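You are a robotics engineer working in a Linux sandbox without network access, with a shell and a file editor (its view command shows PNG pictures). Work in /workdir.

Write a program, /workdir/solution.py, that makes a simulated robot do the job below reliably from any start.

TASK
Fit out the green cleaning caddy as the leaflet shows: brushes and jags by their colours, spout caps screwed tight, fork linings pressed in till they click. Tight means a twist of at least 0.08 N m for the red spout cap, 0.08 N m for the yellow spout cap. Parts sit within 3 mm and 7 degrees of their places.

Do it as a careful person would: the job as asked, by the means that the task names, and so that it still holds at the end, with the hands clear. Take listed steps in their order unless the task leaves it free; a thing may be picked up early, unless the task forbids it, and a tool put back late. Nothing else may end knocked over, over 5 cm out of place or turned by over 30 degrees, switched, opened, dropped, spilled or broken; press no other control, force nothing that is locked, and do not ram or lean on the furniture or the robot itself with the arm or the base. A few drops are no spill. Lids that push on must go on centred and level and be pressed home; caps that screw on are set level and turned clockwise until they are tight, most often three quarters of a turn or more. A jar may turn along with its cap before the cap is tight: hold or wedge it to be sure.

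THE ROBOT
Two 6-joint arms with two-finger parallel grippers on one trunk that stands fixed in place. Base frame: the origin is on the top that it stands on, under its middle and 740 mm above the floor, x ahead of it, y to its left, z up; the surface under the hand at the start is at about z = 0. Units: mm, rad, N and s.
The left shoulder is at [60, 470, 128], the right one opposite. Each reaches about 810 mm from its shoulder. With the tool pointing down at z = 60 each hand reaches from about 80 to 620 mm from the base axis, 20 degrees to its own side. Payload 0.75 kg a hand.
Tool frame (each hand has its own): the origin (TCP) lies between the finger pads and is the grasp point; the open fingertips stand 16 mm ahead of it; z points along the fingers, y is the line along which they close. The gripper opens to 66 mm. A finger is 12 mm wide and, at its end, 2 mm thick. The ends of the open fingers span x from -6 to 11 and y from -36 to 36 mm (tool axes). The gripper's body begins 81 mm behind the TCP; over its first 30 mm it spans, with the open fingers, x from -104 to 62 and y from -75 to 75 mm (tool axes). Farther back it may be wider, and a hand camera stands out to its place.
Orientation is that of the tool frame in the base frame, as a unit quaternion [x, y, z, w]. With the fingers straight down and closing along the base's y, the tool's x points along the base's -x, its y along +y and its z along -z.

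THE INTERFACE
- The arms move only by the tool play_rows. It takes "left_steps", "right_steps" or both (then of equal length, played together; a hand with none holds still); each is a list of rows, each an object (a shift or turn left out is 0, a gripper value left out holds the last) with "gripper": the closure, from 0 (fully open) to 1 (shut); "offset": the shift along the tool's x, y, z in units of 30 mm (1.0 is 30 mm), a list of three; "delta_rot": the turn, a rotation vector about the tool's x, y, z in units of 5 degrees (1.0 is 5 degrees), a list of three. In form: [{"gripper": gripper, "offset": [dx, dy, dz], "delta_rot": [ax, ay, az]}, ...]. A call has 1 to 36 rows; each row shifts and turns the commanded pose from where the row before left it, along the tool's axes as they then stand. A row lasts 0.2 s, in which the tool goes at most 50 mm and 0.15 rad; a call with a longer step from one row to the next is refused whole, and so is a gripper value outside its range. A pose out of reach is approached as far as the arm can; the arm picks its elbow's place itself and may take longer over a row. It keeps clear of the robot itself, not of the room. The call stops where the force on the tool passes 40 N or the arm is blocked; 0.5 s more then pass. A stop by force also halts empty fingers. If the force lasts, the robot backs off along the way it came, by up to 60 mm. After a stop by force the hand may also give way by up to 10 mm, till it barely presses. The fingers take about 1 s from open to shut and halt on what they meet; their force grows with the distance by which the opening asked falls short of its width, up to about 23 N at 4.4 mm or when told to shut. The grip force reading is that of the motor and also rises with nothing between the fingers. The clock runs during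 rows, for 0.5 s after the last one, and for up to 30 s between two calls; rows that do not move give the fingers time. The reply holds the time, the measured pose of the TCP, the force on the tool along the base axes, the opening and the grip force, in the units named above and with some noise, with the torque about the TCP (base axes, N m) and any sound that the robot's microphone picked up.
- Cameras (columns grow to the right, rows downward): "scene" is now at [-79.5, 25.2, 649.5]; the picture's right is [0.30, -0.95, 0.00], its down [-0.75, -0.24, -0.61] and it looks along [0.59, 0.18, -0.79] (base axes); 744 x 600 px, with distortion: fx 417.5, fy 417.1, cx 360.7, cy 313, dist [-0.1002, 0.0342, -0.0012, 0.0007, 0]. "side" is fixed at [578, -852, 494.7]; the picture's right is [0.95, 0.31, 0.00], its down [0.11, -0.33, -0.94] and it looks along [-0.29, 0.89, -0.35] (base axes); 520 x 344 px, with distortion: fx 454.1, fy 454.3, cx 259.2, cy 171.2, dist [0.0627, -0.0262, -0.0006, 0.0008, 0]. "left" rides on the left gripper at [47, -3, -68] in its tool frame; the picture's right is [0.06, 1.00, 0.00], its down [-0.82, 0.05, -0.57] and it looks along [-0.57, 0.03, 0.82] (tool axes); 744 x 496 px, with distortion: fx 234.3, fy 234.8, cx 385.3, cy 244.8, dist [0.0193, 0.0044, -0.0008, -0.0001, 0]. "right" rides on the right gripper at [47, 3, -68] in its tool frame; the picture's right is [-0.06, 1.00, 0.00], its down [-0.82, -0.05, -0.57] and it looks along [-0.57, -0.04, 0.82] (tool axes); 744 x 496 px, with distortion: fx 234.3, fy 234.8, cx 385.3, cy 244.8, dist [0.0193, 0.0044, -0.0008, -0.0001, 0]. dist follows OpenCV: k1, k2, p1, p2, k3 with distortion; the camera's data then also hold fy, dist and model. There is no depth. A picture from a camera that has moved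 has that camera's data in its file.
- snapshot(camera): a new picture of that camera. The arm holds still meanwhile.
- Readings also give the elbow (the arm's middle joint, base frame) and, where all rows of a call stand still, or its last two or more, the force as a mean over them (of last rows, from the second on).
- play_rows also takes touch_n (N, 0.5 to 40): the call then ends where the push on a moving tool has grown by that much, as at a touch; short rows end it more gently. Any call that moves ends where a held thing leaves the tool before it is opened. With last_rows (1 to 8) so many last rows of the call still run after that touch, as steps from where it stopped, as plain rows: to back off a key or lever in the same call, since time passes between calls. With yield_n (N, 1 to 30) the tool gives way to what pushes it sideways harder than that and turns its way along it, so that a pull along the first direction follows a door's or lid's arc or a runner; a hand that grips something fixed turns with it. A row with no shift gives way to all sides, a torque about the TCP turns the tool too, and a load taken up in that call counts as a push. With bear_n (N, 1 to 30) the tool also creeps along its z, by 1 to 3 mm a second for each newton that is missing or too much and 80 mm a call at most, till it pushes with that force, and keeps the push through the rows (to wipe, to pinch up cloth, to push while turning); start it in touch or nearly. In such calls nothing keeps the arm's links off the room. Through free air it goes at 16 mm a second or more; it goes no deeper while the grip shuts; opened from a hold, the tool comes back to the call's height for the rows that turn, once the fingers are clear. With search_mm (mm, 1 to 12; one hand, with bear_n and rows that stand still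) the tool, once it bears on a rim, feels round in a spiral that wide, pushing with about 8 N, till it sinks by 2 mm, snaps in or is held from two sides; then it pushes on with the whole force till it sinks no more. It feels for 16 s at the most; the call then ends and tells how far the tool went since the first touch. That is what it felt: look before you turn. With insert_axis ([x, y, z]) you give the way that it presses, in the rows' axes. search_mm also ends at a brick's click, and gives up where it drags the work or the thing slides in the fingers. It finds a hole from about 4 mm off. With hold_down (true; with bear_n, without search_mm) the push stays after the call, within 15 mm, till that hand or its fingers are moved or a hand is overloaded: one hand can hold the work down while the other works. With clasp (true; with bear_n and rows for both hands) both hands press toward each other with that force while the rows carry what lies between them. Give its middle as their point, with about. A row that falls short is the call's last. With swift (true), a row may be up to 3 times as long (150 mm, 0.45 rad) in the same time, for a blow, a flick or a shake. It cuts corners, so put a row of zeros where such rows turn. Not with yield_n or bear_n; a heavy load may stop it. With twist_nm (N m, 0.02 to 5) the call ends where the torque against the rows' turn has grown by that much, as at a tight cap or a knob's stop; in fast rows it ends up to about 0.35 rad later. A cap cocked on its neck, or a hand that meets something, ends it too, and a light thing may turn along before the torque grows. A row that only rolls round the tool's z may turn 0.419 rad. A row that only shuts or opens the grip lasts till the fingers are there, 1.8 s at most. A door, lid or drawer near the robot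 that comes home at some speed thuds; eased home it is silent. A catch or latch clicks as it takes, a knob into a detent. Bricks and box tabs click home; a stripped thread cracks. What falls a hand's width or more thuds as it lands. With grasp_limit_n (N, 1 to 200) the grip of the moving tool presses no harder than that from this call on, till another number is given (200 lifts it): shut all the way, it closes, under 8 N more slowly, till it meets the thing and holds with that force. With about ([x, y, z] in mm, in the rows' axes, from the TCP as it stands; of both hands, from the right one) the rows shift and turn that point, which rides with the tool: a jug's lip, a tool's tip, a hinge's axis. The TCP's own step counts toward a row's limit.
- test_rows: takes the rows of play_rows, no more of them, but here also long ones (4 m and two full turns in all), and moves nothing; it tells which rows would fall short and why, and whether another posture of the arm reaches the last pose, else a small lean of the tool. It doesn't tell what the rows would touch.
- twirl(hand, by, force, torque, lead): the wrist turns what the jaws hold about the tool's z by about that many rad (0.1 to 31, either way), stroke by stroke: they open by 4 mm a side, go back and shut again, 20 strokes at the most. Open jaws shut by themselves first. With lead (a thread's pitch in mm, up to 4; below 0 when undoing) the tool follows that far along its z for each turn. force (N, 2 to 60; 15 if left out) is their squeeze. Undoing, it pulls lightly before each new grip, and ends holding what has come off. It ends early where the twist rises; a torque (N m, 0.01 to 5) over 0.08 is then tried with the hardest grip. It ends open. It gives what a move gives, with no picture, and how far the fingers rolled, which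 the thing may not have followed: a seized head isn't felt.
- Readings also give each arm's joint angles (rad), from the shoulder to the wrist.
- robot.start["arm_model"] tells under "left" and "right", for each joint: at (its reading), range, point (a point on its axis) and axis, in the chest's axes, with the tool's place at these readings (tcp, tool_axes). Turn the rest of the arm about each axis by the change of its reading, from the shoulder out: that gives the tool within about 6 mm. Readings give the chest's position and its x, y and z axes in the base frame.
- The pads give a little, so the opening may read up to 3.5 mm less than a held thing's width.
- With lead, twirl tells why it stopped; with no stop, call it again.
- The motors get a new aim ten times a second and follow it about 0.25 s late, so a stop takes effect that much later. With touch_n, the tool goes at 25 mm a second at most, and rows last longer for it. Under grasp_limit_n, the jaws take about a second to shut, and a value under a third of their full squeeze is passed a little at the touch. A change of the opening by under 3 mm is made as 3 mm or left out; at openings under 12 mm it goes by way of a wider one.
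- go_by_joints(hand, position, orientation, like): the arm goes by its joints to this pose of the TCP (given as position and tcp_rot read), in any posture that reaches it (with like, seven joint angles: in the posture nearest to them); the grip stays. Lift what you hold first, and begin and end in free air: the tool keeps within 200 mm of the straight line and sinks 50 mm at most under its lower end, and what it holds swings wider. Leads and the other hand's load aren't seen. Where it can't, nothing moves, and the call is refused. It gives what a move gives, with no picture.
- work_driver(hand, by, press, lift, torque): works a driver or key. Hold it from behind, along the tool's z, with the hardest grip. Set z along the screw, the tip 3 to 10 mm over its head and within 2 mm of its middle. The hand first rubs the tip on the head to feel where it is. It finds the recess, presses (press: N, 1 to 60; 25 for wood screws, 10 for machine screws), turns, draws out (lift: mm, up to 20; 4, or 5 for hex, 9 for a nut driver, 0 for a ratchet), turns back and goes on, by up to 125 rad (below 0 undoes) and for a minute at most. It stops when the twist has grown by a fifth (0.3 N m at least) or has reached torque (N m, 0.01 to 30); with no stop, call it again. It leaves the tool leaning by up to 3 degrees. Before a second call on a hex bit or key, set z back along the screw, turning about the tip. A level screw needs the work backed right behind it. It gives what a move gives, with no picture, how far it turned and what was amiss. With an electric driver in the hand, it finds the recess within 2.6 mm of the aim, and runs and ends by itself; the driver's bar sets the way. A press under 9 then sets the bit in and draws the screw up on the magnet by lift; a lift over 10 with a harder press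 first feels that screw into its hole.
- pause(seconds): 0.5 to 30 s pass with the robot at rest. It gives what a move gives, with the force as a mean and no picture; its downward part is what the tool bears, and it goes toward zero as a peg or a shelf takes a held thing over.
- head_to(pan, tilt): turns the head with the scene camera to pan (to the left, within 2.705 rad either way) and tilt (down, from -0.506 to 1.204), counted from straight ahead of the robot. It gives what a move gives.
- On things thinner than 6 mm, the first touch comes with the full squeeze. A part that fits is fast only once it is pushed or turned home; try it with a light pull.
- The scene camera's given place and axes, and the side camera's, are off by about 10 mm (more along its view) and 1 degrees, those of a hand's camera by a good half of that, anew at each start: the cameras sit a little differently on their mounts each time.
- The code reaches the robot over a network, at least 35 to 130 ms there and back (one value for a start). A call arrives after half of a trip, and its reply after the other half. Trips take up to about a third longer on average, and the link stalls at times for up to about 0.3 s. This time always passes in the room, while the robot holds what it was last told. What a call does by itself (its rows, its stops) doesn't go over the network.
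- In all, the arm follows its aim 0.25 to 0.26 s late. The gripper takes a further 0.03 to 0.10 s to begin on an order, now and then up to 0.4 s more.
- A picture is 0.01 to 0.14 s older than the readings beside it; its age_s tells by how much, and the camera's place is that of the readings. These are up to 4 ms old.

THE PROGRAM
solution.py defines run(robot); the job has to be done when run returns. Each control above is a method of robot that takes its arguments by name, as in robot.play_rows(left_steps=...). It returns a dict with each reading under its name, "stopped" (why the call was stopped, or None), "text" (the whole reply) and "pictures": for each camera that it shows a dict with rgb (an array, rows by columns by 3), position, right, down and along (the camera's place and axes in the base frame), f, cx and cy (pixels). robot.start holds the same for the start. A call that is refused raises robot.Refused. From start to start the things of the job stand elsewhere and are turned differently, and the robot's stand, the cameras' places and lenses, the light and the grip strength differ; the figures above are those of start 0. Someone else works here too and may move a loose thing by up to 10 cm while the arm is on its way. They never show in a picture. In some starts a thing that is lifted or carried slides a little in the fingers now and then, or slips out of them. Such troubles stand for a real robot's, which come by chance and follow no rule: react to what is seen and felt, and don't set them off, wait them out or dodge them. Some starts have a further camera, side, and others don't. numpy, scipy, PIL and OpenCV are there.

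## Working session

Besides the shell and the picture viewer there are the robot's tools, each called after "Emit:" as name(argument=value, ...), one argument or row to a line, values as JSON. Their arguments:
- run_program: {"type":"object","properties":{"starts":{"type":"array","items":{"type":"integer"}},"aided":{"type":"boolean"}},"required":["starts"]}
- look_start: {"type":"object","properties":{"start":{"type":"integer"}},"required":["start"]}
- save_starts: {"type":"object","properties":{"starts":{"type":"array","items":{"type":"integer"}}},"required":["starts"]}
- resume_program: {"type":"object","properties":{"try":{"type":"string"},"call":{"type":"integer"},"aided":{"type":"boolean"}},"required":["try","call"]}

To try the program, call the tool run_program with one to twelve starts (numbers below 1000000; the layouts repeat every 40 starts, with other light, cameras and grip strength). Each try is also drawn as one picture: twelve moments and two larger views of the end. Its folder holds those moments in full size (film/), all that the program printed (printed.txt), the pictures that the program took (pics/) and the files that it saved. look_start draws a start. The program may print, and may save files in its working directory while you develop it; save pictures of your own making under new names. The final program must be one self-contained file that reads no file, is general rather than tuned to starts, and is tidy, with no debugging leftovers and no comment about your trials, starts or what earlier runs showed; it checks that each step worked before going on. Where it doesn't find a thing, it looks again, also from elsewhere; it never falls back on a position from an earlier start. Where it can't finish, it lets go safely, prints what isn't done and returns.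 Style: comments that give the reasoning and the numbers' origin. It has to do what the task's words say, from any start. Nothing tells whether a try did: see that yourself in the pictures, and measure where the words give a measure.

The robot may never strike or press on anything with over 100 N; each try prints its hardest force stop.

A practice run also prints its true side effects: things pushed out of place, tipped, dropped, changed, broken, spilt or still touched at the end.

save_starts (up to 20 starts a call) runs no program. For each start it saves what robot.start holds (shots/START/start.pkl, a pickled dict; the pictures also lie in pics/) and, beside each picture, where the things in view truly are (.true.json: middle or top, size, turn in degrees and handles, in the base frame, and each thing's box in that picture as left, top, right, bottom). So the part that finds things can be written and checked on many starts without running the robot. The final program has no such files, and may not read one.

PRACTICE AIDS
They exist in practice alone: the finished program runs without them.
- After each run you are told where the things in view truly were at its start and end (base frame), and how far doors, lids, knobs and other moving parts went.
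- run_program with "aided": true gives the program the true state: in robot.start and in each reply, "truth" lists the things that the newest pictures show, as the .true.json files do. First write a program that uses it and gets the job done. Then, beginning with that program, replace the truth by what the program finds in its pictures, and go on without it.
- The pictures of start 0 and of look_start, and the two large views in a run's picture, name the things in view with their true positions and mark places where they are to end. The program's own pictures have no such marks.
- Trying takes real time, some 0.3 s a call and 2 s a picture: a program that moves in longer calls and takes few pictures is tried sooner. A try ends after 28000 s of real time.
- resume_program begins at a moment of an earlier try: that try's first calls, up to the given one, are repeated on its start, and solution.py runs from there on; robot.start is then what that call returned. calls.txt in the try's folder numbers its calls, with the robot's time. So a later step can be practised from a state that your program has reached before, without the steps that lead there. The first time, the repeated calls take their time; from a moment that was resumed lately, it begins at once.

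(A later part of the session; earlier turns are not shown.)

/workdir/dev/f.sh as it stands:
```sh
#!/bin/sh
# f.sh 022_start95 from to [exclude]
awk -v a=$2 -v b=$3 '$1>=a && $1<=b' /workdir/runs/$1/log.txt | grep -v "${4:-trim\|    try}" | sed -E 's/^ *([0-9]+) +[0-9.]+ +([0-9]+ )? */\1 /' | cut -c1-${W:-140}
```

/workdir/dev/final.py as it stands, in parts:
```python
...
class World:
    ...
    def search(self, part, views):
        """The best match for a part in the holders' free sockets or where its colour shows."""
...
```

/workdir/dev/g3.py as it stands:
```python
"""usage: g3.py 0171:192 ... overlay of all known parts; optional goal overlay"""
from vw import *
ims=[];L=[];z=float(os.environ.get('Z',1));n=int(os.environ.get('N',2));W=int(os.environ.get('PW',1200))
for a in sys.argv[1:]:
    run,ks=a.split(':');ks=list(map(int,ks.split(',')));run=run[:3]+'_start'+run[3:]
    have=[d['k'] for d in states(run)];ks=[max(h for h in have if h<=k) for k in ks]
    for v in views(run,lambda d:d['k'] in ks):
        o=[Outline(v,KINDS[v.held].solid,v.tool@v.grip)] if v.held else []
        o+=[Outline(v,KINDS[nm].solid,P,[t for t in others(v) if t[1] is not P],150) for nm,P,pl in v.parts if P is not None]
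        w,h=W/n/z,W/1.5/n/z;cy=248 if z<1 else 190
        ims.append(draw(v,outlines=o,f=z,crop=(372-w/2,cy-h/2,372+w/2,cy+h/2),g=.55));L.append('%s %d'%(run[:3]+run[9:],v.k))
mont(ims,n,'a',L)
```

```bash
cd /workdir/dev; ./f.sh 022_start62 305 385 "    try\|detect\|feel r[12]" | head -70; ./f.sh 022_start62 630 720 "    try\|detect\|feel\|trim" | head -60
```

```text
307 trim 0.89 155 [-1.01  0.39 -0.14] [ 0.12  0.23 -0.31] -0.03
307 confirm yellow brush 0.77 (456.0,281.0,56.0 t1.4 a-121 y5.3) err 1.0,1.0,-0.0 t0
307 together 3 0.75 (455.6,280.4,56.0 t0.3 a-132 y-0.7) err 0.6,0.4,0.0 t0
307 pick yellow brush left 2.9 (455.4,277.6,50.9 t15.3 a58 y58.9) (0, 0, 20) 23.0 skew0
312 at part [1.0 0.5 -1.3 | -0.2 0.1 0.1]
313 trim 0.50 89 [-0.46 -0.4   0.4 ] [-0.09 -0.01 -0.32] 0.20
313 confirm yellow brush 0.60 (454.2,279.9,56.1 t0.6 a-108 y-3.0) err -0.8,-0.1,0.1 t0
313 together 3 0.68 (454.2,280.0,56.0 t0.3 a1 y11.9) err -0.8,0.0,0.0 t0
313 shifted [1.0 1.1 -0.3 | -0.3 0.5 0.1]
315 shut 8.1 of 9.0 [0.4 -0.3 -0.7 | -0.3 -0.5 0.2]
317 carry True (291.7,213.4,47.6 t0.2 a-73 y149.7) (291.8,213.2,79.3 t15.7 a149 y149.7)
322 trim 0.99 183 [-0.67  0.56  0.08] [-0.1   0.23 -0.11] 0.00
322 grip 0.66 0.68 [-0.3 0.1 -0.6 | 0.5 -3.0 -0.1] [-0.1 0.1 -1.0 | 0.7 -4.1 0.0]
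322 host 0.96 194 [-0.45 -0.54  0.39] [ 0.03  0.65 -0.19]
325 feel r0.0 level 13.7 [ 0.34 -0.11 15.23] [ 0.4  0.8 11.2]
331 feel r3.0 level 12.6 [ 0.55 -0.88 15.6 ] [ 0.3 -2.9  5.1]
331 down False [0.6 -0.9 15.6 | -0.1 0.1 0.0] [ 0.3 -2.9  5.1]
333 trim 0.99 148 [-0.48  0.14  0.41] [-0.11  0.22  0.  ] -0.01
333 grip 0.68 0.68 [-0.4 0.1 -0.6 | 0.3 -3.0 -0.1] [-0.2 0.1 -1.0 | 0.5 -4.0 0.0]
333 host 0.97 191 [-0.19  0.15  0.19] [-0.    0.48 -0.1 ]
337 feel r0.0 level 15.6 [-0.    0.58 15.68] [0.1 0.9 1.6]
338 feel r0.0 level 13.4 [ 0.12  0.45 14.98] [0.8 0.4 8.1]
344 feel r3.0 level 13.7 [-0.01 -2.5  15.11] [-0.4 -2.1  2.7]
344 down False [-0.0 -2.5 15.1 | -0.1 0.0 0.0] [-0.4 -2.1  2.7]
346 trim 0.94 158 [-0.56  0.37 -0.93] [0.42 0.07 0.1 ] -0.09
346 grip 0.68 0.68 [-0.4 0.1 -0.6 | 0.3 -3.1 -0.1] [-0.2 0.1 -0.9 | 0.4 -4.0 0.0]
346 host 0.97 199 [-0.64 -0.59  0.96] [-0.28  0.35 -0.25]
350 feel r0.0 level 15.6 [-0.71 -0.14 15.2 ] [-0.4 -0.4  5.6]
356 feel r3.0 level 14.5 [ 1.94 -1.26 15.61] [ 1.3 -1.2  0. ]
356 down False [1.9 -1.3 15.6 | -0.1 0.2 0.0] [ 1.3 -1.2  0. ]
358 trim 0.97 197 [-0.24  0.11  0.32] [-0.19  0.23  0.06] 0.02
358 grip 0.67 0.69 [-0.3 0.1 -0.7 | 0.2 -3.1 -0.0] [-0.2 0.1 -0.9 | 0.4 -4.1 0.1]
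358 host 0.97 193 [ 0.34  0.69 -0.65] [ 0.32 -0.2   0.24]
362 feel r0.0 level 14.2 [ 0.12  0.43 14.8 ] [1.3 0.2 9. ]
368 feel r3.0 level 12.3 [ 0.45 -1.26 14.82] [ 0.1 -2.8  4.8]
368 down False [0.5 -1.3 14.8 | -0.5 -0.0 0.0] [ 0.1 -2.8  4.8]
369 SETBACK the yellow brush does not go in
373 trim 0.68 39 [-0.71 -0.41 -0.89] [ 0.01  0.14 -0.11] -0.03
373 grip 0.75 0.75 [-0.9 0.1 -0.2 | 0.1 -2.6 -0.0] [-0.6 0.1 -0.5 | 0.2 -3.5 0.0]
379 released [-0.9 -0.4 -0.3 | 0.3 -0.1 -0.3]
382 trim 0.76 101 [-2.82  0.2  -0.01] [ 0.18 -0.73 -0.13] -0.02
382 confirm yellow brush 0.73 (171.5,30.1,3.9 t87.5 a0 y0.2) err 2.5,-0.9,-6.1 t77
382 pick yellow brush left 19.8 (182.8,29.6,16.3 t12.5 a179 y-0.2) (0, 0, 45) 21.0 skew0
384 trim 0.83 90 [ 2.06 -0.74 -0.56] [-0.33  0.12  0.38] -0.22
384 confirm yellow brush 0.76 (167.7,31.9,12.1 t78.0 a0 y-2.7) lean err -1.3,0.9,2.1 t77
384 together 2 0.70 (167.5,31.9,11.7 t76.0 a0 y-3.4) lean err -1.5,0.9,1.7 t77
384 pick yellow brush left 3.6 (154.8,31.6,18.2 t16.1 a-175 y-0.1) (0, 0, 20) 23.0 skew0
630 confirm red cap 0.90 (231.9,-154.7,20.1 t86.4 a92 y92.6)
630 together 3 0.83 (232.2,-152.5,21.8 t88.4 a91 y91.9)
630 pick red cap left 5.8 (230.3,-160.8,32.1 t32.3 a-100 y-88.9) (0, 0, 10) 35.7 skew0
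633 confirm red cap 0.92 (232.2,-154.1,19.8 t86.0 a91 y92.6)
633 together 3 0.91 (232.2,-154.4,19.6 t85.9 a92 y92.8)
633 pick red cap left 9.7 (229.6,-162.2,30.3 t34.5 a-96 y-96.9) (0, 0, 10) 48.7 skew10
636 confirm red cap 0.89 (231.4,-154.5,20.0 t85.9 a92 y93.0)
636 together 3 0.90 (231.4,-154.9,19.7 t85.7 a92 y92.8)
641 at part [-1.1 0.2 0.0 | -0.0 -0.1 0.2]
642 confirm red cap 0.71 (232.3,-150.2,23.8 t89.0 a91 y92.0)
642 together 3 0.83 (232.8,-147.9,25.1 t89.6 a91 y91.4)
642 shifted [2.4 0.6 -7.5 | 0.9 4.6 0.1]
644 SETBACK the red cap has moved
644 pick red cap left 7.1 (231.0,-156.5,35.1 t30.4 a-101 y-88.9) (0, 0, 10) 48.7 skew0
646 confirm red cap 0.90 (232.2,-153.3,19.9 t86.1 a92 y92.8)
646 together 3 0.78 (232.1,-152.9,20.3 t86.2 a92 y93.1)
646 pick red cap right 10.0 (230.4,-160.1,30.6 t8.1 a-150 y91.7) (0, 0, 10) 48.7 skew0
651 confirm red cap 0.87 (231.7,-146.3,23.7 t89.1 a91 y91.4)
651 together 3 0.72 (231.7,-146.6,23.2 t87.7 a91 y92.1)
651 pick red cap right 8.1 (230.2,-154.1,33.4 t9.2 a-164 y91.1) (0, 0, 10) 48.7 skew0
656 at part [0.6 0.4 0.4 | 0.1 -0.0 0.0]
657 confirm red cap 0.79 (232.3,-146.6,22.9 t88.6 a91 y91.8)
657 together 3 0.84 (232.6,-148.1,25.7 t89.2 a91 y91.2)
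657 shifted [2.1 -0.4 -2.1 | -0.0 -3.1 0.1]
660 shut 25.6 of 26.7 [1.0 0.7 -1.5 | 0.1 3.1 -0.0]
662 carry False (230.0,-170.0,25.5 t90.0 a90 y90.0) (230.0,-158.0,33.7 t3.1 a-89 y90.0)
664 grip 0.85 0.85 [1.0 -0.0 0.7 | -0.0 1.6 0.0] [0.6 -0.1 1.4 | -0.0 1.9 0.1]
670 released [-0.4 -0.2 -0.1 | 0.2 -0.1 0.0]
673 confirm red cap 0.90 (232.1,-148.5,25.3 t87.6 a90 y90.5)
673 pick red cap left 7.2 (231.5,-157.4,34.8 t31.1 a-115 y-89.3) (0, 0, 10) 35.7 skew0
679 confirm red cap 0.91 (231.2,-153.0,20.5 t87.6 a91 y91.8)
679 together 2 0.70 (231.0,-153.5,20.2 t87.5 a91 y91.9)
679 pick red cap right 9.1 (227.4,-161.0,30.4 t4.0 a-37 y91.5) (0, 0, 10) 48.7 skew0
685 confirm red cap 0.72 (234.7,-147.9,21.6 t89.9 a90 y90.0)
685 together 3 0.68 (234.5,-146.9,24.2 t88.0 a90 y90.1)
685 pick red cap left 6.2 (232.9,-155.8,34.0 t29.5 a-107 y-89.8) (0, 0, 10) 48.7 skew0
691 confirm red cap 0.88 (231.9,-148.8,23.7 t86.2 a92 y92.6)
691 together 3 0.74 (231.0,-153.7,20.1 t87.5 a91 y91.9)
691 pick red cap right 9.5 (227.0,-161.2,30.4 t5.6 a-25 y91.5) (0, 0, 10) 48.7 skew0
696 confirm red cap 0.82 (234.2,-147.9,25.5 t88.4 a90 y90.4)
696 together 3 0.82 (234.1,-147.9,26.0 t87.6 a90 y90.5)
696 pick red cap left 4.0 (230.9,-156.9,35.8 t27.6 a-90 y-90.0) (0, 0, 10) 48.7 skew0
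701 confirm red cap 0.90 (232.5,-152.4,21.0 t89.4 a90 y90.9)
701 together 3 0.73 (232.3,-153.5,20.0 t87.7 a91 y91.5)
701 pick red cap left 4.7 (229.2,-161.7,30.4 t32.3 a-89 y-88.9) (0, 0, 10) 48.7 skew0
706 at part [-1.4 -0.1 -0.3 | 0.1 -0.2 0.0]
707 confirm red cap 0.77 (232.3,-149.3,25.2 t88.6 a90 y90.7)
707 together 3 0.79 (232.4,-148.8,25.5 t88.2 a90 y90.6)
707 shifted [0.8 0.0 -6.4 | 0.4 4.1 0.8]
709 SETBACK the red cap has moved
709 pick red cap left 6.1 (229.2,-157.6,35.4 t28.2 a-90 y-89.8) (0, 0, 10) 48.7 skew0
711 confirm red cap 0.87 (232.5,-149.0,25.0 t88.0 a90 y90.7)
711 together 3 0.84 (232.5,-148.6,25.2 t88.0 a90 y90.7)
711 pick red cap left 5.1 (229.4,-157.5,35.1 t28.0 a-90 y-89.7) (0, 0, 10) 48.7 skew0
716 at part [0.2 -0.6 0.4 | 0.0 0.1 0.2]
717 confirm red cap 0.72 (232.4,-150.2,23.9 t89.0 a90 y90.6)
717 together 3 0.81 (232.4,-148.8,24.9 t88.0 a90 y90.6)
717 shifted [-0.0 -0.1 0.4 | 0.1 0.0 0.1]
720 shut 25.6 of 26.7 [3.5 -0.1 -1.0 | 0.1 -0.1 -0.1]
```

```bash
cd /workdir/dev; ./f.sh 022_start56 333 346;  ./f.sh 022_start56 672 690; ./f.sh 022_start56 148 160; ./f.sh 022_start100 714 742; ./f.sh 022_start61 398 418
```

```text
333 inspect 0.88 [-1.3 -0.9 1.5 | -0.3 0.1 -0.8] (262.1,228.6,77.5 t0.1 a-60 y58.9) err 0.1,-0.4,0.5 t0
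333 ===== red brush
333 pick red brush left 2.4 (463.0,164.0,50.5 t0.1 a-153 y-29.9) (0, 0, 20) 23.0 skew0
337 confirm red brush 0.74 (455.1,161.9,56.0 t0.5 a178 y4.4) err 0.1,-0.1,0.0 t0
337 together 3 0.80 (455.2,161.8,56.0 t0.1 a164 y3.7) err 0.2,-0.2,-0.0 t0
337 pick red brush left 1.4 (462.4,163.5,50.5 t0.1 a-15 y-41.0) (0, 0, 20) 23.0 skew0
342 at part [0.3 0.2 -0.0 | -0.1 -0.0 -0.1]
343 confirm red brush 0.40 (456.9,163.0,56.0 t3.2 a-133 y8.6) err 1.9,1.0,0.0 t0
345 SETBACK the fingers did not get round the red brush
677 confirm yellow cap 0.97 (383.6,-121.9,24.6 t88.3 a-146 y-146.2)
677 together 3 0.94 (383.6,-122.0,24.8 t88.6 a-146 y-146.5)
677 pick yellow cap right 5.7 (402.6,-110.1,34.1 t13.6 a-145 y33.8) (0, 0, 10) 48.7 skew0
682 at part [-0.8 -0.8 -4.3 | -0.2 -0.2 -0.1]
684 SETBACK the fingers did not get round the yellow cap
684 pick yellow cap right 6.9 (397.7,-113.3,35.5 t13.6 a-145 y-146.2) (0, 0, 10) 48.7 skew0
687 confirm yellow cap 0.91 (381.4,-122.5,20.8 t89.4 a-146 y-146.3)
687 together 3 0.87 (382.0,-122.2,21.8 t89.2 a-146 y-146.2)
687 pick yellow cap right 6.6 (396.2,-113.5,32.4 t14.2 a-145 y-145.9) (0, 0, 10) 48.7 skew0
150 at part [0.2 -1.3 0.2 | 0.1 0.2 -0.2]
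151 confirm brass guide 0.75 (329.7,-148.3,22.6 t90.0 a121 y121.5) err -1.3,3.7,1.6 t90
151 together 3 0.66 (328.9,-147.2,23.1 t89.3 a121 y121.5) err -2.1,4.8,2.1 t90
151 shifted [1.3 -0.1 -4.8 | -0.1 0.7 -0.1]
154 shut 10.3 of 19.6 [-0.7 -0.6 0.8 | 0.0 -0.4 0.4]
157 SETBACK the fingers did not close on the brass guide as they should
157 pick brass guide left 8.2 (334.8,-143.2,32.3 t45.7 a-58 y-58.2) (0, 0, 11) 41.6 skew0
159 confirm brass guide 0.80 (330.7,-149.5,23.0 t89.2 a122 y122.6) err -0.3,2.5,2.0 t90
159 pick brass guide left 7.2 (336.6,-145.5,32.2 t45.8 a-57 y-57.2) (0, 0, 11) 41.6 skew0
714 inspect 0.87 [0.5 0.1 -0.6 | 0.1 -0.0 0.0] (310.5,452.0,89.5 t0.1 a-106 y0.0) err 0.5,-0.0,-0.5 t0
714 ===== right fork
714 pick fork left 2.5 (450.0,593.7,101.1 t0.5 a-162 y0.2) (0, 0, 76) 38.0 skew0
718 confirm fork 0.86 (444.5,594.5,84.9 t0.3 a-16 y-0.0) err -0.5,-0.5,-0.1 t0
718 together 3 0.83 (444.3,594.5,85.1 t0.4 a-6 y0.0) err -0.7,-0.5,0.1 t0
718 pick fork left 1.5 (450.6,594.5,101.1 t0.4 a173 y0.1) (0, 0, 76) 38.0 skew0
723 at part [0.6 -0.2 0.7 | 0.1 -0.0 0.2]
724 confirm fork 0.55 (438.2,635.0,45.3 t88.5 a91 y-32.4) FAR
724 shifted [6.2 56.6 56.3 | 91.6 -0.8 -1.7]
726 SETBACK the fork has moved
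726 SETBACK the fork can't be gripped where it lies
730 confirm fork lining 0.00 none
730 detect fork lining 0.43 (370.3,680.5,33.0 t0.6 a85 y3.2) err 0.3,0.5,-1.0 t0
730 detect fork lining 0.43 (370.3,680.5,33.0 t0.6 a85 y3.2) err 0.3,0.5,-1.0 t0
730 detect fork 0.88 (444.8,595.7,84.7 t0.9 a-65 y1.1) err -0.2,-0.3,-0.3 t0
730 detect fork lining 0.52 (370.3,680.5,33.1 t0.5 a79 y2.9) err 0.3,0.5,-0.9 t0
730 detect fork lining 0.52 (370.3,680.5,33.1 t0.5 a79 y2.9) err 0.3,0.5,-0.9 t0
730 pick fork left 2.8 (445.1,595.5,100.7 t0.9 a114 y-178.8) (0, 0, 76) 38.0 skew0
734 confirm fork 0.90 (443.9,595.1,85.2 t0.4 a28 y-0.0) err -1.1,0.1,0.2 t0
734 together 2 0.85 (444.0,595.3,85.1 t0.3 a5 y0.0) err -1.0,0.3,0.1 t0
734 pick fork left 1.8 (444.2,595.3,101.2 t0.3 a-174 y-179.9) (0, 0, 76) 38.0 skew0
739 at part [-1.1 -0.2 0.1 | 0.0 0.2 -0.1]
740 confirm fork 0.93 (442.6,595.3,85.0 t1.1 a0 y-0.4) err -2.4,0.3,-0.0 t0
740 together 3 0.87 (444.5,595.6,84.7 t0.1 a-84 y-0.1) err -0.5,-0.4,-0.3 t0
740 shifted [0.4 -0.3 0.5 | 0.1 0.3 0.1]
742 shut 15.6 of 16.0 [1.1 0.3 -0.3 | 0.2 -0.6 0.1]
402 confirm solvent bottle 0.75 (271.6,-130.2,33.7 t88.5 a72 y72.9) err -0.4,-5.2,-0.3 t90
402 together 2 0.61 (272.4,-127.4,34.9 t88.9 a73 y73.0) err 0.4,-2.4,0.9 t90
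402 pick solvent bottle left 2.3 (278.6,-112.0,42.4 t46.5 a-106 y-106.7) (0, 0, 54.224999999999994) 66.0 skew0
407 at part [0.6 0.0 0.8 | -0.1 0.1 0.0]
408 confirm solvent bottle 0.66 (262.3,-136.3,33.9 t89.8 a-119 y-119.7) err -9.7,-11.3,-0.1 t90
408 shifted [-28.5 -10.7 29.1 | -119.7 0.4 -116.9]
410 SETBACK the solvent bottle has moved
410 pick solvent bottle right 6.3 (269.4,-125.2,43.8 t0.2 a-124 y60.6) (0, 0, 36.15) 66.0 skew0
416 confirm solvent bottle 0.81 (272.6,-122.7,33.1 t89.0 a73 y73.1) err 0.6,2.3,-0.9 t90
416 pick solvent bottle right 4.6 (275.2,-119.3,40.3 t31.0 a-108 y73.5) (0, 0, 36.15) 66.0 skew0
```

```bash
cd /workdir/dev; Z=2.2 N=4 python3 g3.py 02262:679,691,707,711 02256:151,159 02295:113,119; grep -h "confirm brass guide" ../runs/02[12]*/log.txt ../runs/019*/log.txt | grep err | python3 -c "
import sys,re,numpy as np
R=[]
for l in sys.stdin:
    m=re.search(r'guide (\S+) .*err (\S+),(\S+),(\S+) t(\d+)',l); R.append([float(x) for x in m.groups()]+['lean' in l])
R=np.array(R)
for name,s in(('up',R[:,4]<30),('lying',R[:,4]>=30)):
  for f in(0,1):
    r=R[s&(R[:,5]==f)];print(name,f,len(r),r[:,0].mean().round(2),r[:,1:4].mean(0).round(1),r[:,1:4].std(0).round(1))
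"; grep -h "confirm patch tin\|confirm oil" ../runs/02[12]*/log.txt | grep err | python3 -c "
import sys,re,numpy as np
R=np.array([[float(x) for x in re.search(r'err (\S+),(\S+),(\S+) t',l).groups()] for l in sys.stdin]);print(R.mean(0),R.std(0))"
```

```text
up 0 73 0.79 [-0.7  0.5  0.7] [1.6 1.4 1. ]
up 1 14 0.78 [ 0.4 -0.1 -0.9] [1.8 2.3 4. ]
lying 0 22 0.82 [-0.4  0.3  1.3] [0.9 1.5 1. ]
lying 1 3 0.74 [-0.4  2.1  1.9] [0.2 0.7 0.3]
[ 0.19857143 -0.53785714 -0.99357143] [1.09791918 1.35533169 1.46732072]
```

View /workdir/pics/a.png

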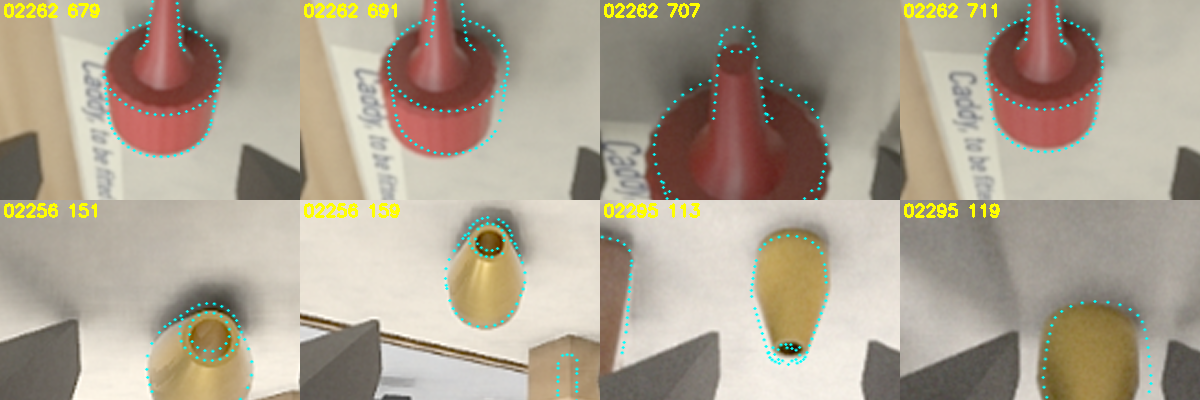

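```bash
cd /workdir; sed -n '/^class Fit/,$p' src/30_pictures.py
```

```text
class Fit:
    """The pose place(x) of a solid that best explains the edges in some views.

    `spread` is the expected size of each parameter, and `search` is how many pixels the first
    guess may be off. The first view counts as exact; each other one may be off by a pixel or two,
    the less the more alike the arm's postures were.
    The solid may also look a little stouter or slimmer than it is drawn here. One edge sample
    scatters by 0.3 px, but neighbours err together, so `noise` is more where the guess is good.
    """

    SIZE_SLACK = 0.2  # mm

    def __init__(self, views, solid, place, spread, others=(), search=0, reaches=(6, 4, 3), limit=400, noise=0.5):
        self.place, self.free, self.noise = place, len(spread), noise
        slacks = [min(2, 0.5 + 4 * np.abs(view.q - views[0].q).max()) if view.arm is views[0].arm else 2 for view in views[1:]]
        self.spread = np.r_[spread, self.SIZE_SLACK, np.repeat(slacks, 2)]
        self.x = np.zeros(len(self.spread))
        self.information = np.zeros((len(self.x), len(self.x)))
        for reach in ([0] if search else []) + list(reaches):
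            outlines = [Outline(view, solid, self.pose, others, limit) for view in views]
            self.outlines = {k: outline for k, outline in enumerate(outlines) if len(outline.uv) >= 6}
            if not self.outlines:
                self.support, self.count = 0.0, 0
                break
            if reach == 0:
                wanted = np.concatenate([o.across @ o.best_shift(search) for o in self.outlines.values()])
                self._solve(wanted[:, None], np.ones((len(wanted), 1)), [np.inf] * 2, 0.05)
                continue
            for outline in self.outlines.values():
                outline.scan(reach + 1)
            offsets, weights = map(np.vstack, zip(*(outline.peaks() for outline in self.outlines.values())))
            self._solve(offsets, weights, np.geomspace(reach * 0.7, max(0.6, reach * 0.2), 4), 1.0)

    @property
    def pose(self):
        return self.place(self.x[:self.free])

    @property
    def covariance(self):
        return np.linalg.inv(self.information + np.diag(self.spread ** -2.0))[:self.free, :self.free]

    @property
    def slips(self):
        return np.r_[0, 0, self.x[self.free + 1:]].reshape(-1, 2)

    def _misses(self, x):
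        pose, swell, slips = self.place(x[:self.free]), x[self.free], np.r_[0, 0, x[self.free + 1:]].reshape(-1, 2)
        return np.concatenate([outline.misses(pose) + outline.swelling * swell + outline.across @ slips[k]
                               for k, outline in self.outlines.items()])

    def _solve(self, offsets, weights, scales, trust):
        """Gauss-Newton steps; each sample follows the likeliest edge within a shrinking scale."""
        now = self._misses(self.x)
        slopes = np.array([(self._misses(self.x + d) - now) / d.sum() for d in np.diag(self.spread * 0.01)]).T
        rows, prior = np.arange(len(now)), np.diag(self.spread ** -2.0)
        for scale in scales:
            likely = weights * np.exp(-0.5 * ((offsets - now[:, None]) / scale) ** 2)
            choice = likely.argmax(1)
            weight = likely[rows, choice] * trust / self.noise ** 2
            self.information = slopes.T @ (slopes * weight[:, None])
            pull = slopes.T @ (weight * (offsets[rows, choice] - now)) - prior @ self.x
            change = np.linalg.solve(self.information + prior, pull)
            self.x, now = self.x + change, now + slopes @ change
        self.hits = (weights * (np.abs(offsets - now[:, None]) < 1.0)).max(1)
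        self.support, self.count = self.hits.mean(), len(now)


def fit_freely(views, solid, pose, spread, others=(), about=(0, 0, 0), **options):
    """Fits shifts along and turns about the base axes; the turns go round the solid's point `about`."""
    pivot, back = pose @ shift(*about), inv(shift(*about))
    return Fit(views, solid, lambda x: nudged(pivot, x) @ back, spread, others, **options)
```

```bash
cd /workdir; ls src dev; wc -l src/*.py; cat src/55_survey.py
```

```text
dev:
__pycache__
build.py
bundle.py
c1.py
cache
cache.py
cad2.py
caddy.pkl
caddy.py
cal5.py
cal6.pkl
cal6.py
cal7.py
cols.pkl
cols.py
cols2.py
core.py
d1.py
d1s.sh
d2.py
d3.py
d4.py
dump.py
dump2.py
e.py
e1.py
e2.py
e3.py
e4.py
e5.py
e6.py
e7.py
ed.py
ex.py
f.sh
f0.txt
f1.py
f2.py
f3.py
f4.py
final.py
fing.pkl
fing2.py
fing3.py
fingers.py
fr.pkl
fr.py
fr2.py
fr3.py
fr4.py
fr5.py
fx.py
g1.py
g2.py
g3.py
g4.py
g5.py
g6.py
g7.py
hooks.py
i1.py
i2.py
k1.py
k2.py
kin0.py
kin1.pkl
kin1.py
l1.py
l2.py
l3.py
lg.sh
live.py
mont.py
only.json
p1.py
p2.py
p3.py
p4.py
p5.py
plot.py
probe.py
q1.py
q10.py
q2.py
q3.py
q4.py
q5.py
q6.py
q7.py
q8.py
q9.py
r1.py
r3.py
rec.py
sb.sh
self2.pkl
shapes.py
shapes2.py
shapes3.py
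solution_live.py
src_014
src_016
src_017
src_018
src_020
st.py
t1.py
t2.py
t2a.txt
t2b.txt
tab.py
tests.json
tr.py
tr2.py
tr3.py
tw.py
tw2.py
v26.pkl
v8.py
viz.py
vw.py
x1.py
x1a.py
x2.py
x3.py
x_self.py
xl.py

src:
10_geometry.py
20_kinematics.py
30_pictures.py
40_hand.py
45_models.py
47_kinds.py
50_arms.py
55_survey.py
60_world.py
70_planning.py
80_bench.py
90_job.py
   318 src/10_geometry.py
    83 src/20_kinematics.py
   284 src/30_pictures.py
    42 src/40_hand.py
   108 src/45_models.py
   153 src/47_kinds.py
   229 src/50_arms.py
   105 src/55_survey.py
   291 src/60_world.py
   311 src/70_planning.py
   137 src/80_bench.py
   394 src/90_job.py
  2455 total
# ======================================================================================
# The arms' zero errors and the caddy's place, from the hand cameras' views of the caddy
# ======================================================================================

def locate_roughly(view, solid, pose, span, pitch, blur):
    """The pose near the given one, as if the camera were turned by up to span, that best fits."""
    outline = Outline(view, solid, pose, limit=150)
    if len(outline.uv) < 30:
        return pose
    points = apply(inv(view.camera) @ pose, outline.points).astype(np.float32)
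    grid = np.array(list(itertools.product(np.arange(-span, span + 1e-6, pitch), repeat=3)))
    turned = points @ Rotation.from_rotvec(grid).as_matrix().astype(np.float32).transpose(0, 2, 1)
    best = grid[view.on_edges(view.pixels(turned), outline.across, blur).mean(1).argmax()]
    return view.camera @ turn(best) @ inv(view.camera) @ pose


def find_caddy(picture):
    """The caddy's pose from the head's camera, to a centimetre or two; None if it doesn't show."""
    view = View(picture)
    pixels = view.rgb[::4, ::4].reshape(-1, 3).astype(float)
    view.balance(np.median(pixels[pixels.sum(1) > np.median(pixels.sum(1))], axis=0))  # walls and mat are pale
    green = cv2.morphologyEx(view.mask("green"), cv2.MORPH_OPEN, np.ones((5, 5), np.uint8))
    _, labels, stats, _ = cv2.connectedComponentsWithStats(green)
    if len(stats) < 2:
        return None
    rows, columns = np.nonzero(labels == 1 + stats[1:, cv2.CC_STAT_AREA].argmax())
    centre, size, angle = cv2.minAreaRect(view.on_level(np.c_[columns, rows], DECK)[:, :2].astype(np.float32))
    yaw = angle * DEG + (size[0] > size[1]) * np.pi / 2
    guesses = [shift(*centre) @ rot_z(yaw + half) @ shift(0, along) for half in (0, np.pi) for along in (-25, 0, 25)]
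    fits = [fit_freely([view], CADDY, locate_roughly(view, CADDY, guess, 3.6 * DEG, 0.6 * DEG, 2.5), [10] * 3 + [0.02] * 3)
            for guess in guesses]
    best = max(fits, key=lambda fit: fit.support)
    if best.support < 0.65:
        return None
    return shift(*best.pose[:2, 3]) @ rot_z(np.arctan2(best.pose[1, 0], best.pose[0, 0]))


class Survey:
    """Nearly all of the gap between readings and truth is constant errors in the joints and the arm's foot.

    Every view of the caddy tells where the camera was, relative to the caddy, so a handful of
    views in different postures gives those errors; about 0.8 mm and 0.3 degrees remain.
    """

    ARM_SPREAD = np.r_[np.array([1.2, 0.8, 0.8, 3.5, 2.0, 3.0]) * DEG, 8, 5, 3, 0.3 * DEG, 0.4 * DEG, 0.8, 0.8, 0.8]
    SPREAD = np.r_[ARM_SPREAD, ARM_SPREAD, 15, 15, 2 * DEG]
    REMAINDER = np.array([0.6] * 3 + [0.25 * DEG] * 3)

    def __init__(self, arms, caddy):
        self.arms, self.first_guess, self.caddy, self.sightings = arms, caddy, caddy, []
        self.x = np.zeros(len(self.SPREAD))

    def count(self, arm):
        return sum(seen_by is arm for seen_by, *_ in self.sightings)

    def sight(self, view, others=()):
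        """Fits the caddy in a hand camera's view and, if it is seen well, improves the estimate."""
        rough, best = self.count(view.arm) < 2, None
        axes = np.vstack([np.eye(3), -np.eye(3)])
        for nudge in np.vstack([np.zeros(3), 8 * axes, 22 * axes] if rough else [np.zeros(3), 4 * axes]):
            guess = locate_roughly(view, CADDY, shift(*nudge) @ self.caddy, *((9 * DEG, DEG, 4) if rough else (2 * DEG, 0.4 * DEG, 2)))
            fit = fit_freely([view], CADDY, guess, [8] * 3 + [0.04] * 3, others, reaches=(10, 8, 6, 4, 3) if rough else (6, 4, 3))
            best = fit if best is None or fit.support > best.support else best
            if best.support > 0.75 or best.count < 100:
                break
        if best.support > 0.65 and best.count > 200:
            to_caddy = np.eye(6)  # a turn about the tool moves the caddy's middle as well
            to_caddy[:3, 3:] = np.cross(np.eye(3), best.pose[:3, 3] - view.arm.forward(view.q)[:3, 3]).T
            noise = 4 * best.covariance + to_caddy @ np.diag(self.REMAINDER ** 2) @ to_caddy.T
            self.sightings.append((view.arm, view.q, inv(view.camera) @ best.pose, np.linalg.inv(np.linalg.cholesky(noise))))
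            self.solve()
        return best

    def trim(self, view, others):
        """Where enough of the caddy shows, takes out what error is left in this very posture."""
        arm = view.arm
        fit = fit_freely([view], CADDY, self.caddy, [1.2] * 3 + [0.4 * DEG] * 3, others, apply(inv(self.caddy), arm.tool[:3, 3]),
                         reaches=(7, 5, 4, 3), noise=1.5)
        note("  trim %.2f %d" % (fit.support, fit.count), fit.x[:3], np.degrees(fit.x[3:6]), "%.2f" % fit.x[6])  # DEV
        if fit.support > 0.6 and fit.count > 80:
            arm.trim = inv(arm.tool) @ self.caddy @ inv(fit.pose) @ arm.tool
            view.camera = arm.camera(view.q)

    def adopt(self, x):
        self.caddy = nudged(self.first_guess, np.r_[x[-3:-1], 0, 0, 0, x[-1]])
        for arm, errors in zip(self.arms.values(), x[:-3].reshape(2, -1)):
            arm.set_errors(errors)

    def misfits(self, x):
        self.adopt(x)
        arms, q, seen, weights = zip(*self.sightings)
        cameras = {arm: arm.camera(np.array(q)) for arm in self.arms.values()}
        caddies = np.array([cameras[arm][k] for k, arm in enumerate(arms)]) @ seen
        errors = np.c_[caddies[:, :3, 3] - self.caddy[:3, 3], Rotation.from_matrix(caddies[:, :3, :3] @ self.caddy[:3, :3].T).as_rotvec()]
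        return np.einsum("nij,nj->ni", weights, errors).ravel()

    def solve(self):
        for round_ in range(4):
            misfit = self.misfits(self.x)
            slopes = np.array([(self.misfits(self.x + d) - misfit) / d.sum() for d in np.diag(self.SPREAD * 1e-3)]).T
            # A view that disagrees with the others has locked on to wrong edges and counts less.
            weight = np.repeat(1 / (1 + (round_ > 0) * (misfit.reshape(-1, 6) ** 2).sum(1) / 20), 6)
            self.x = self.x - np.linalg.solve(slopes.T @ (slopes * weight[:, None]) + np.diag(self.SPREAD ** -2.0),
                                              slopes.T @ (weight * misfit) + self.x / self.SPREAD ** 2)
        self.adopt(self.x)
```

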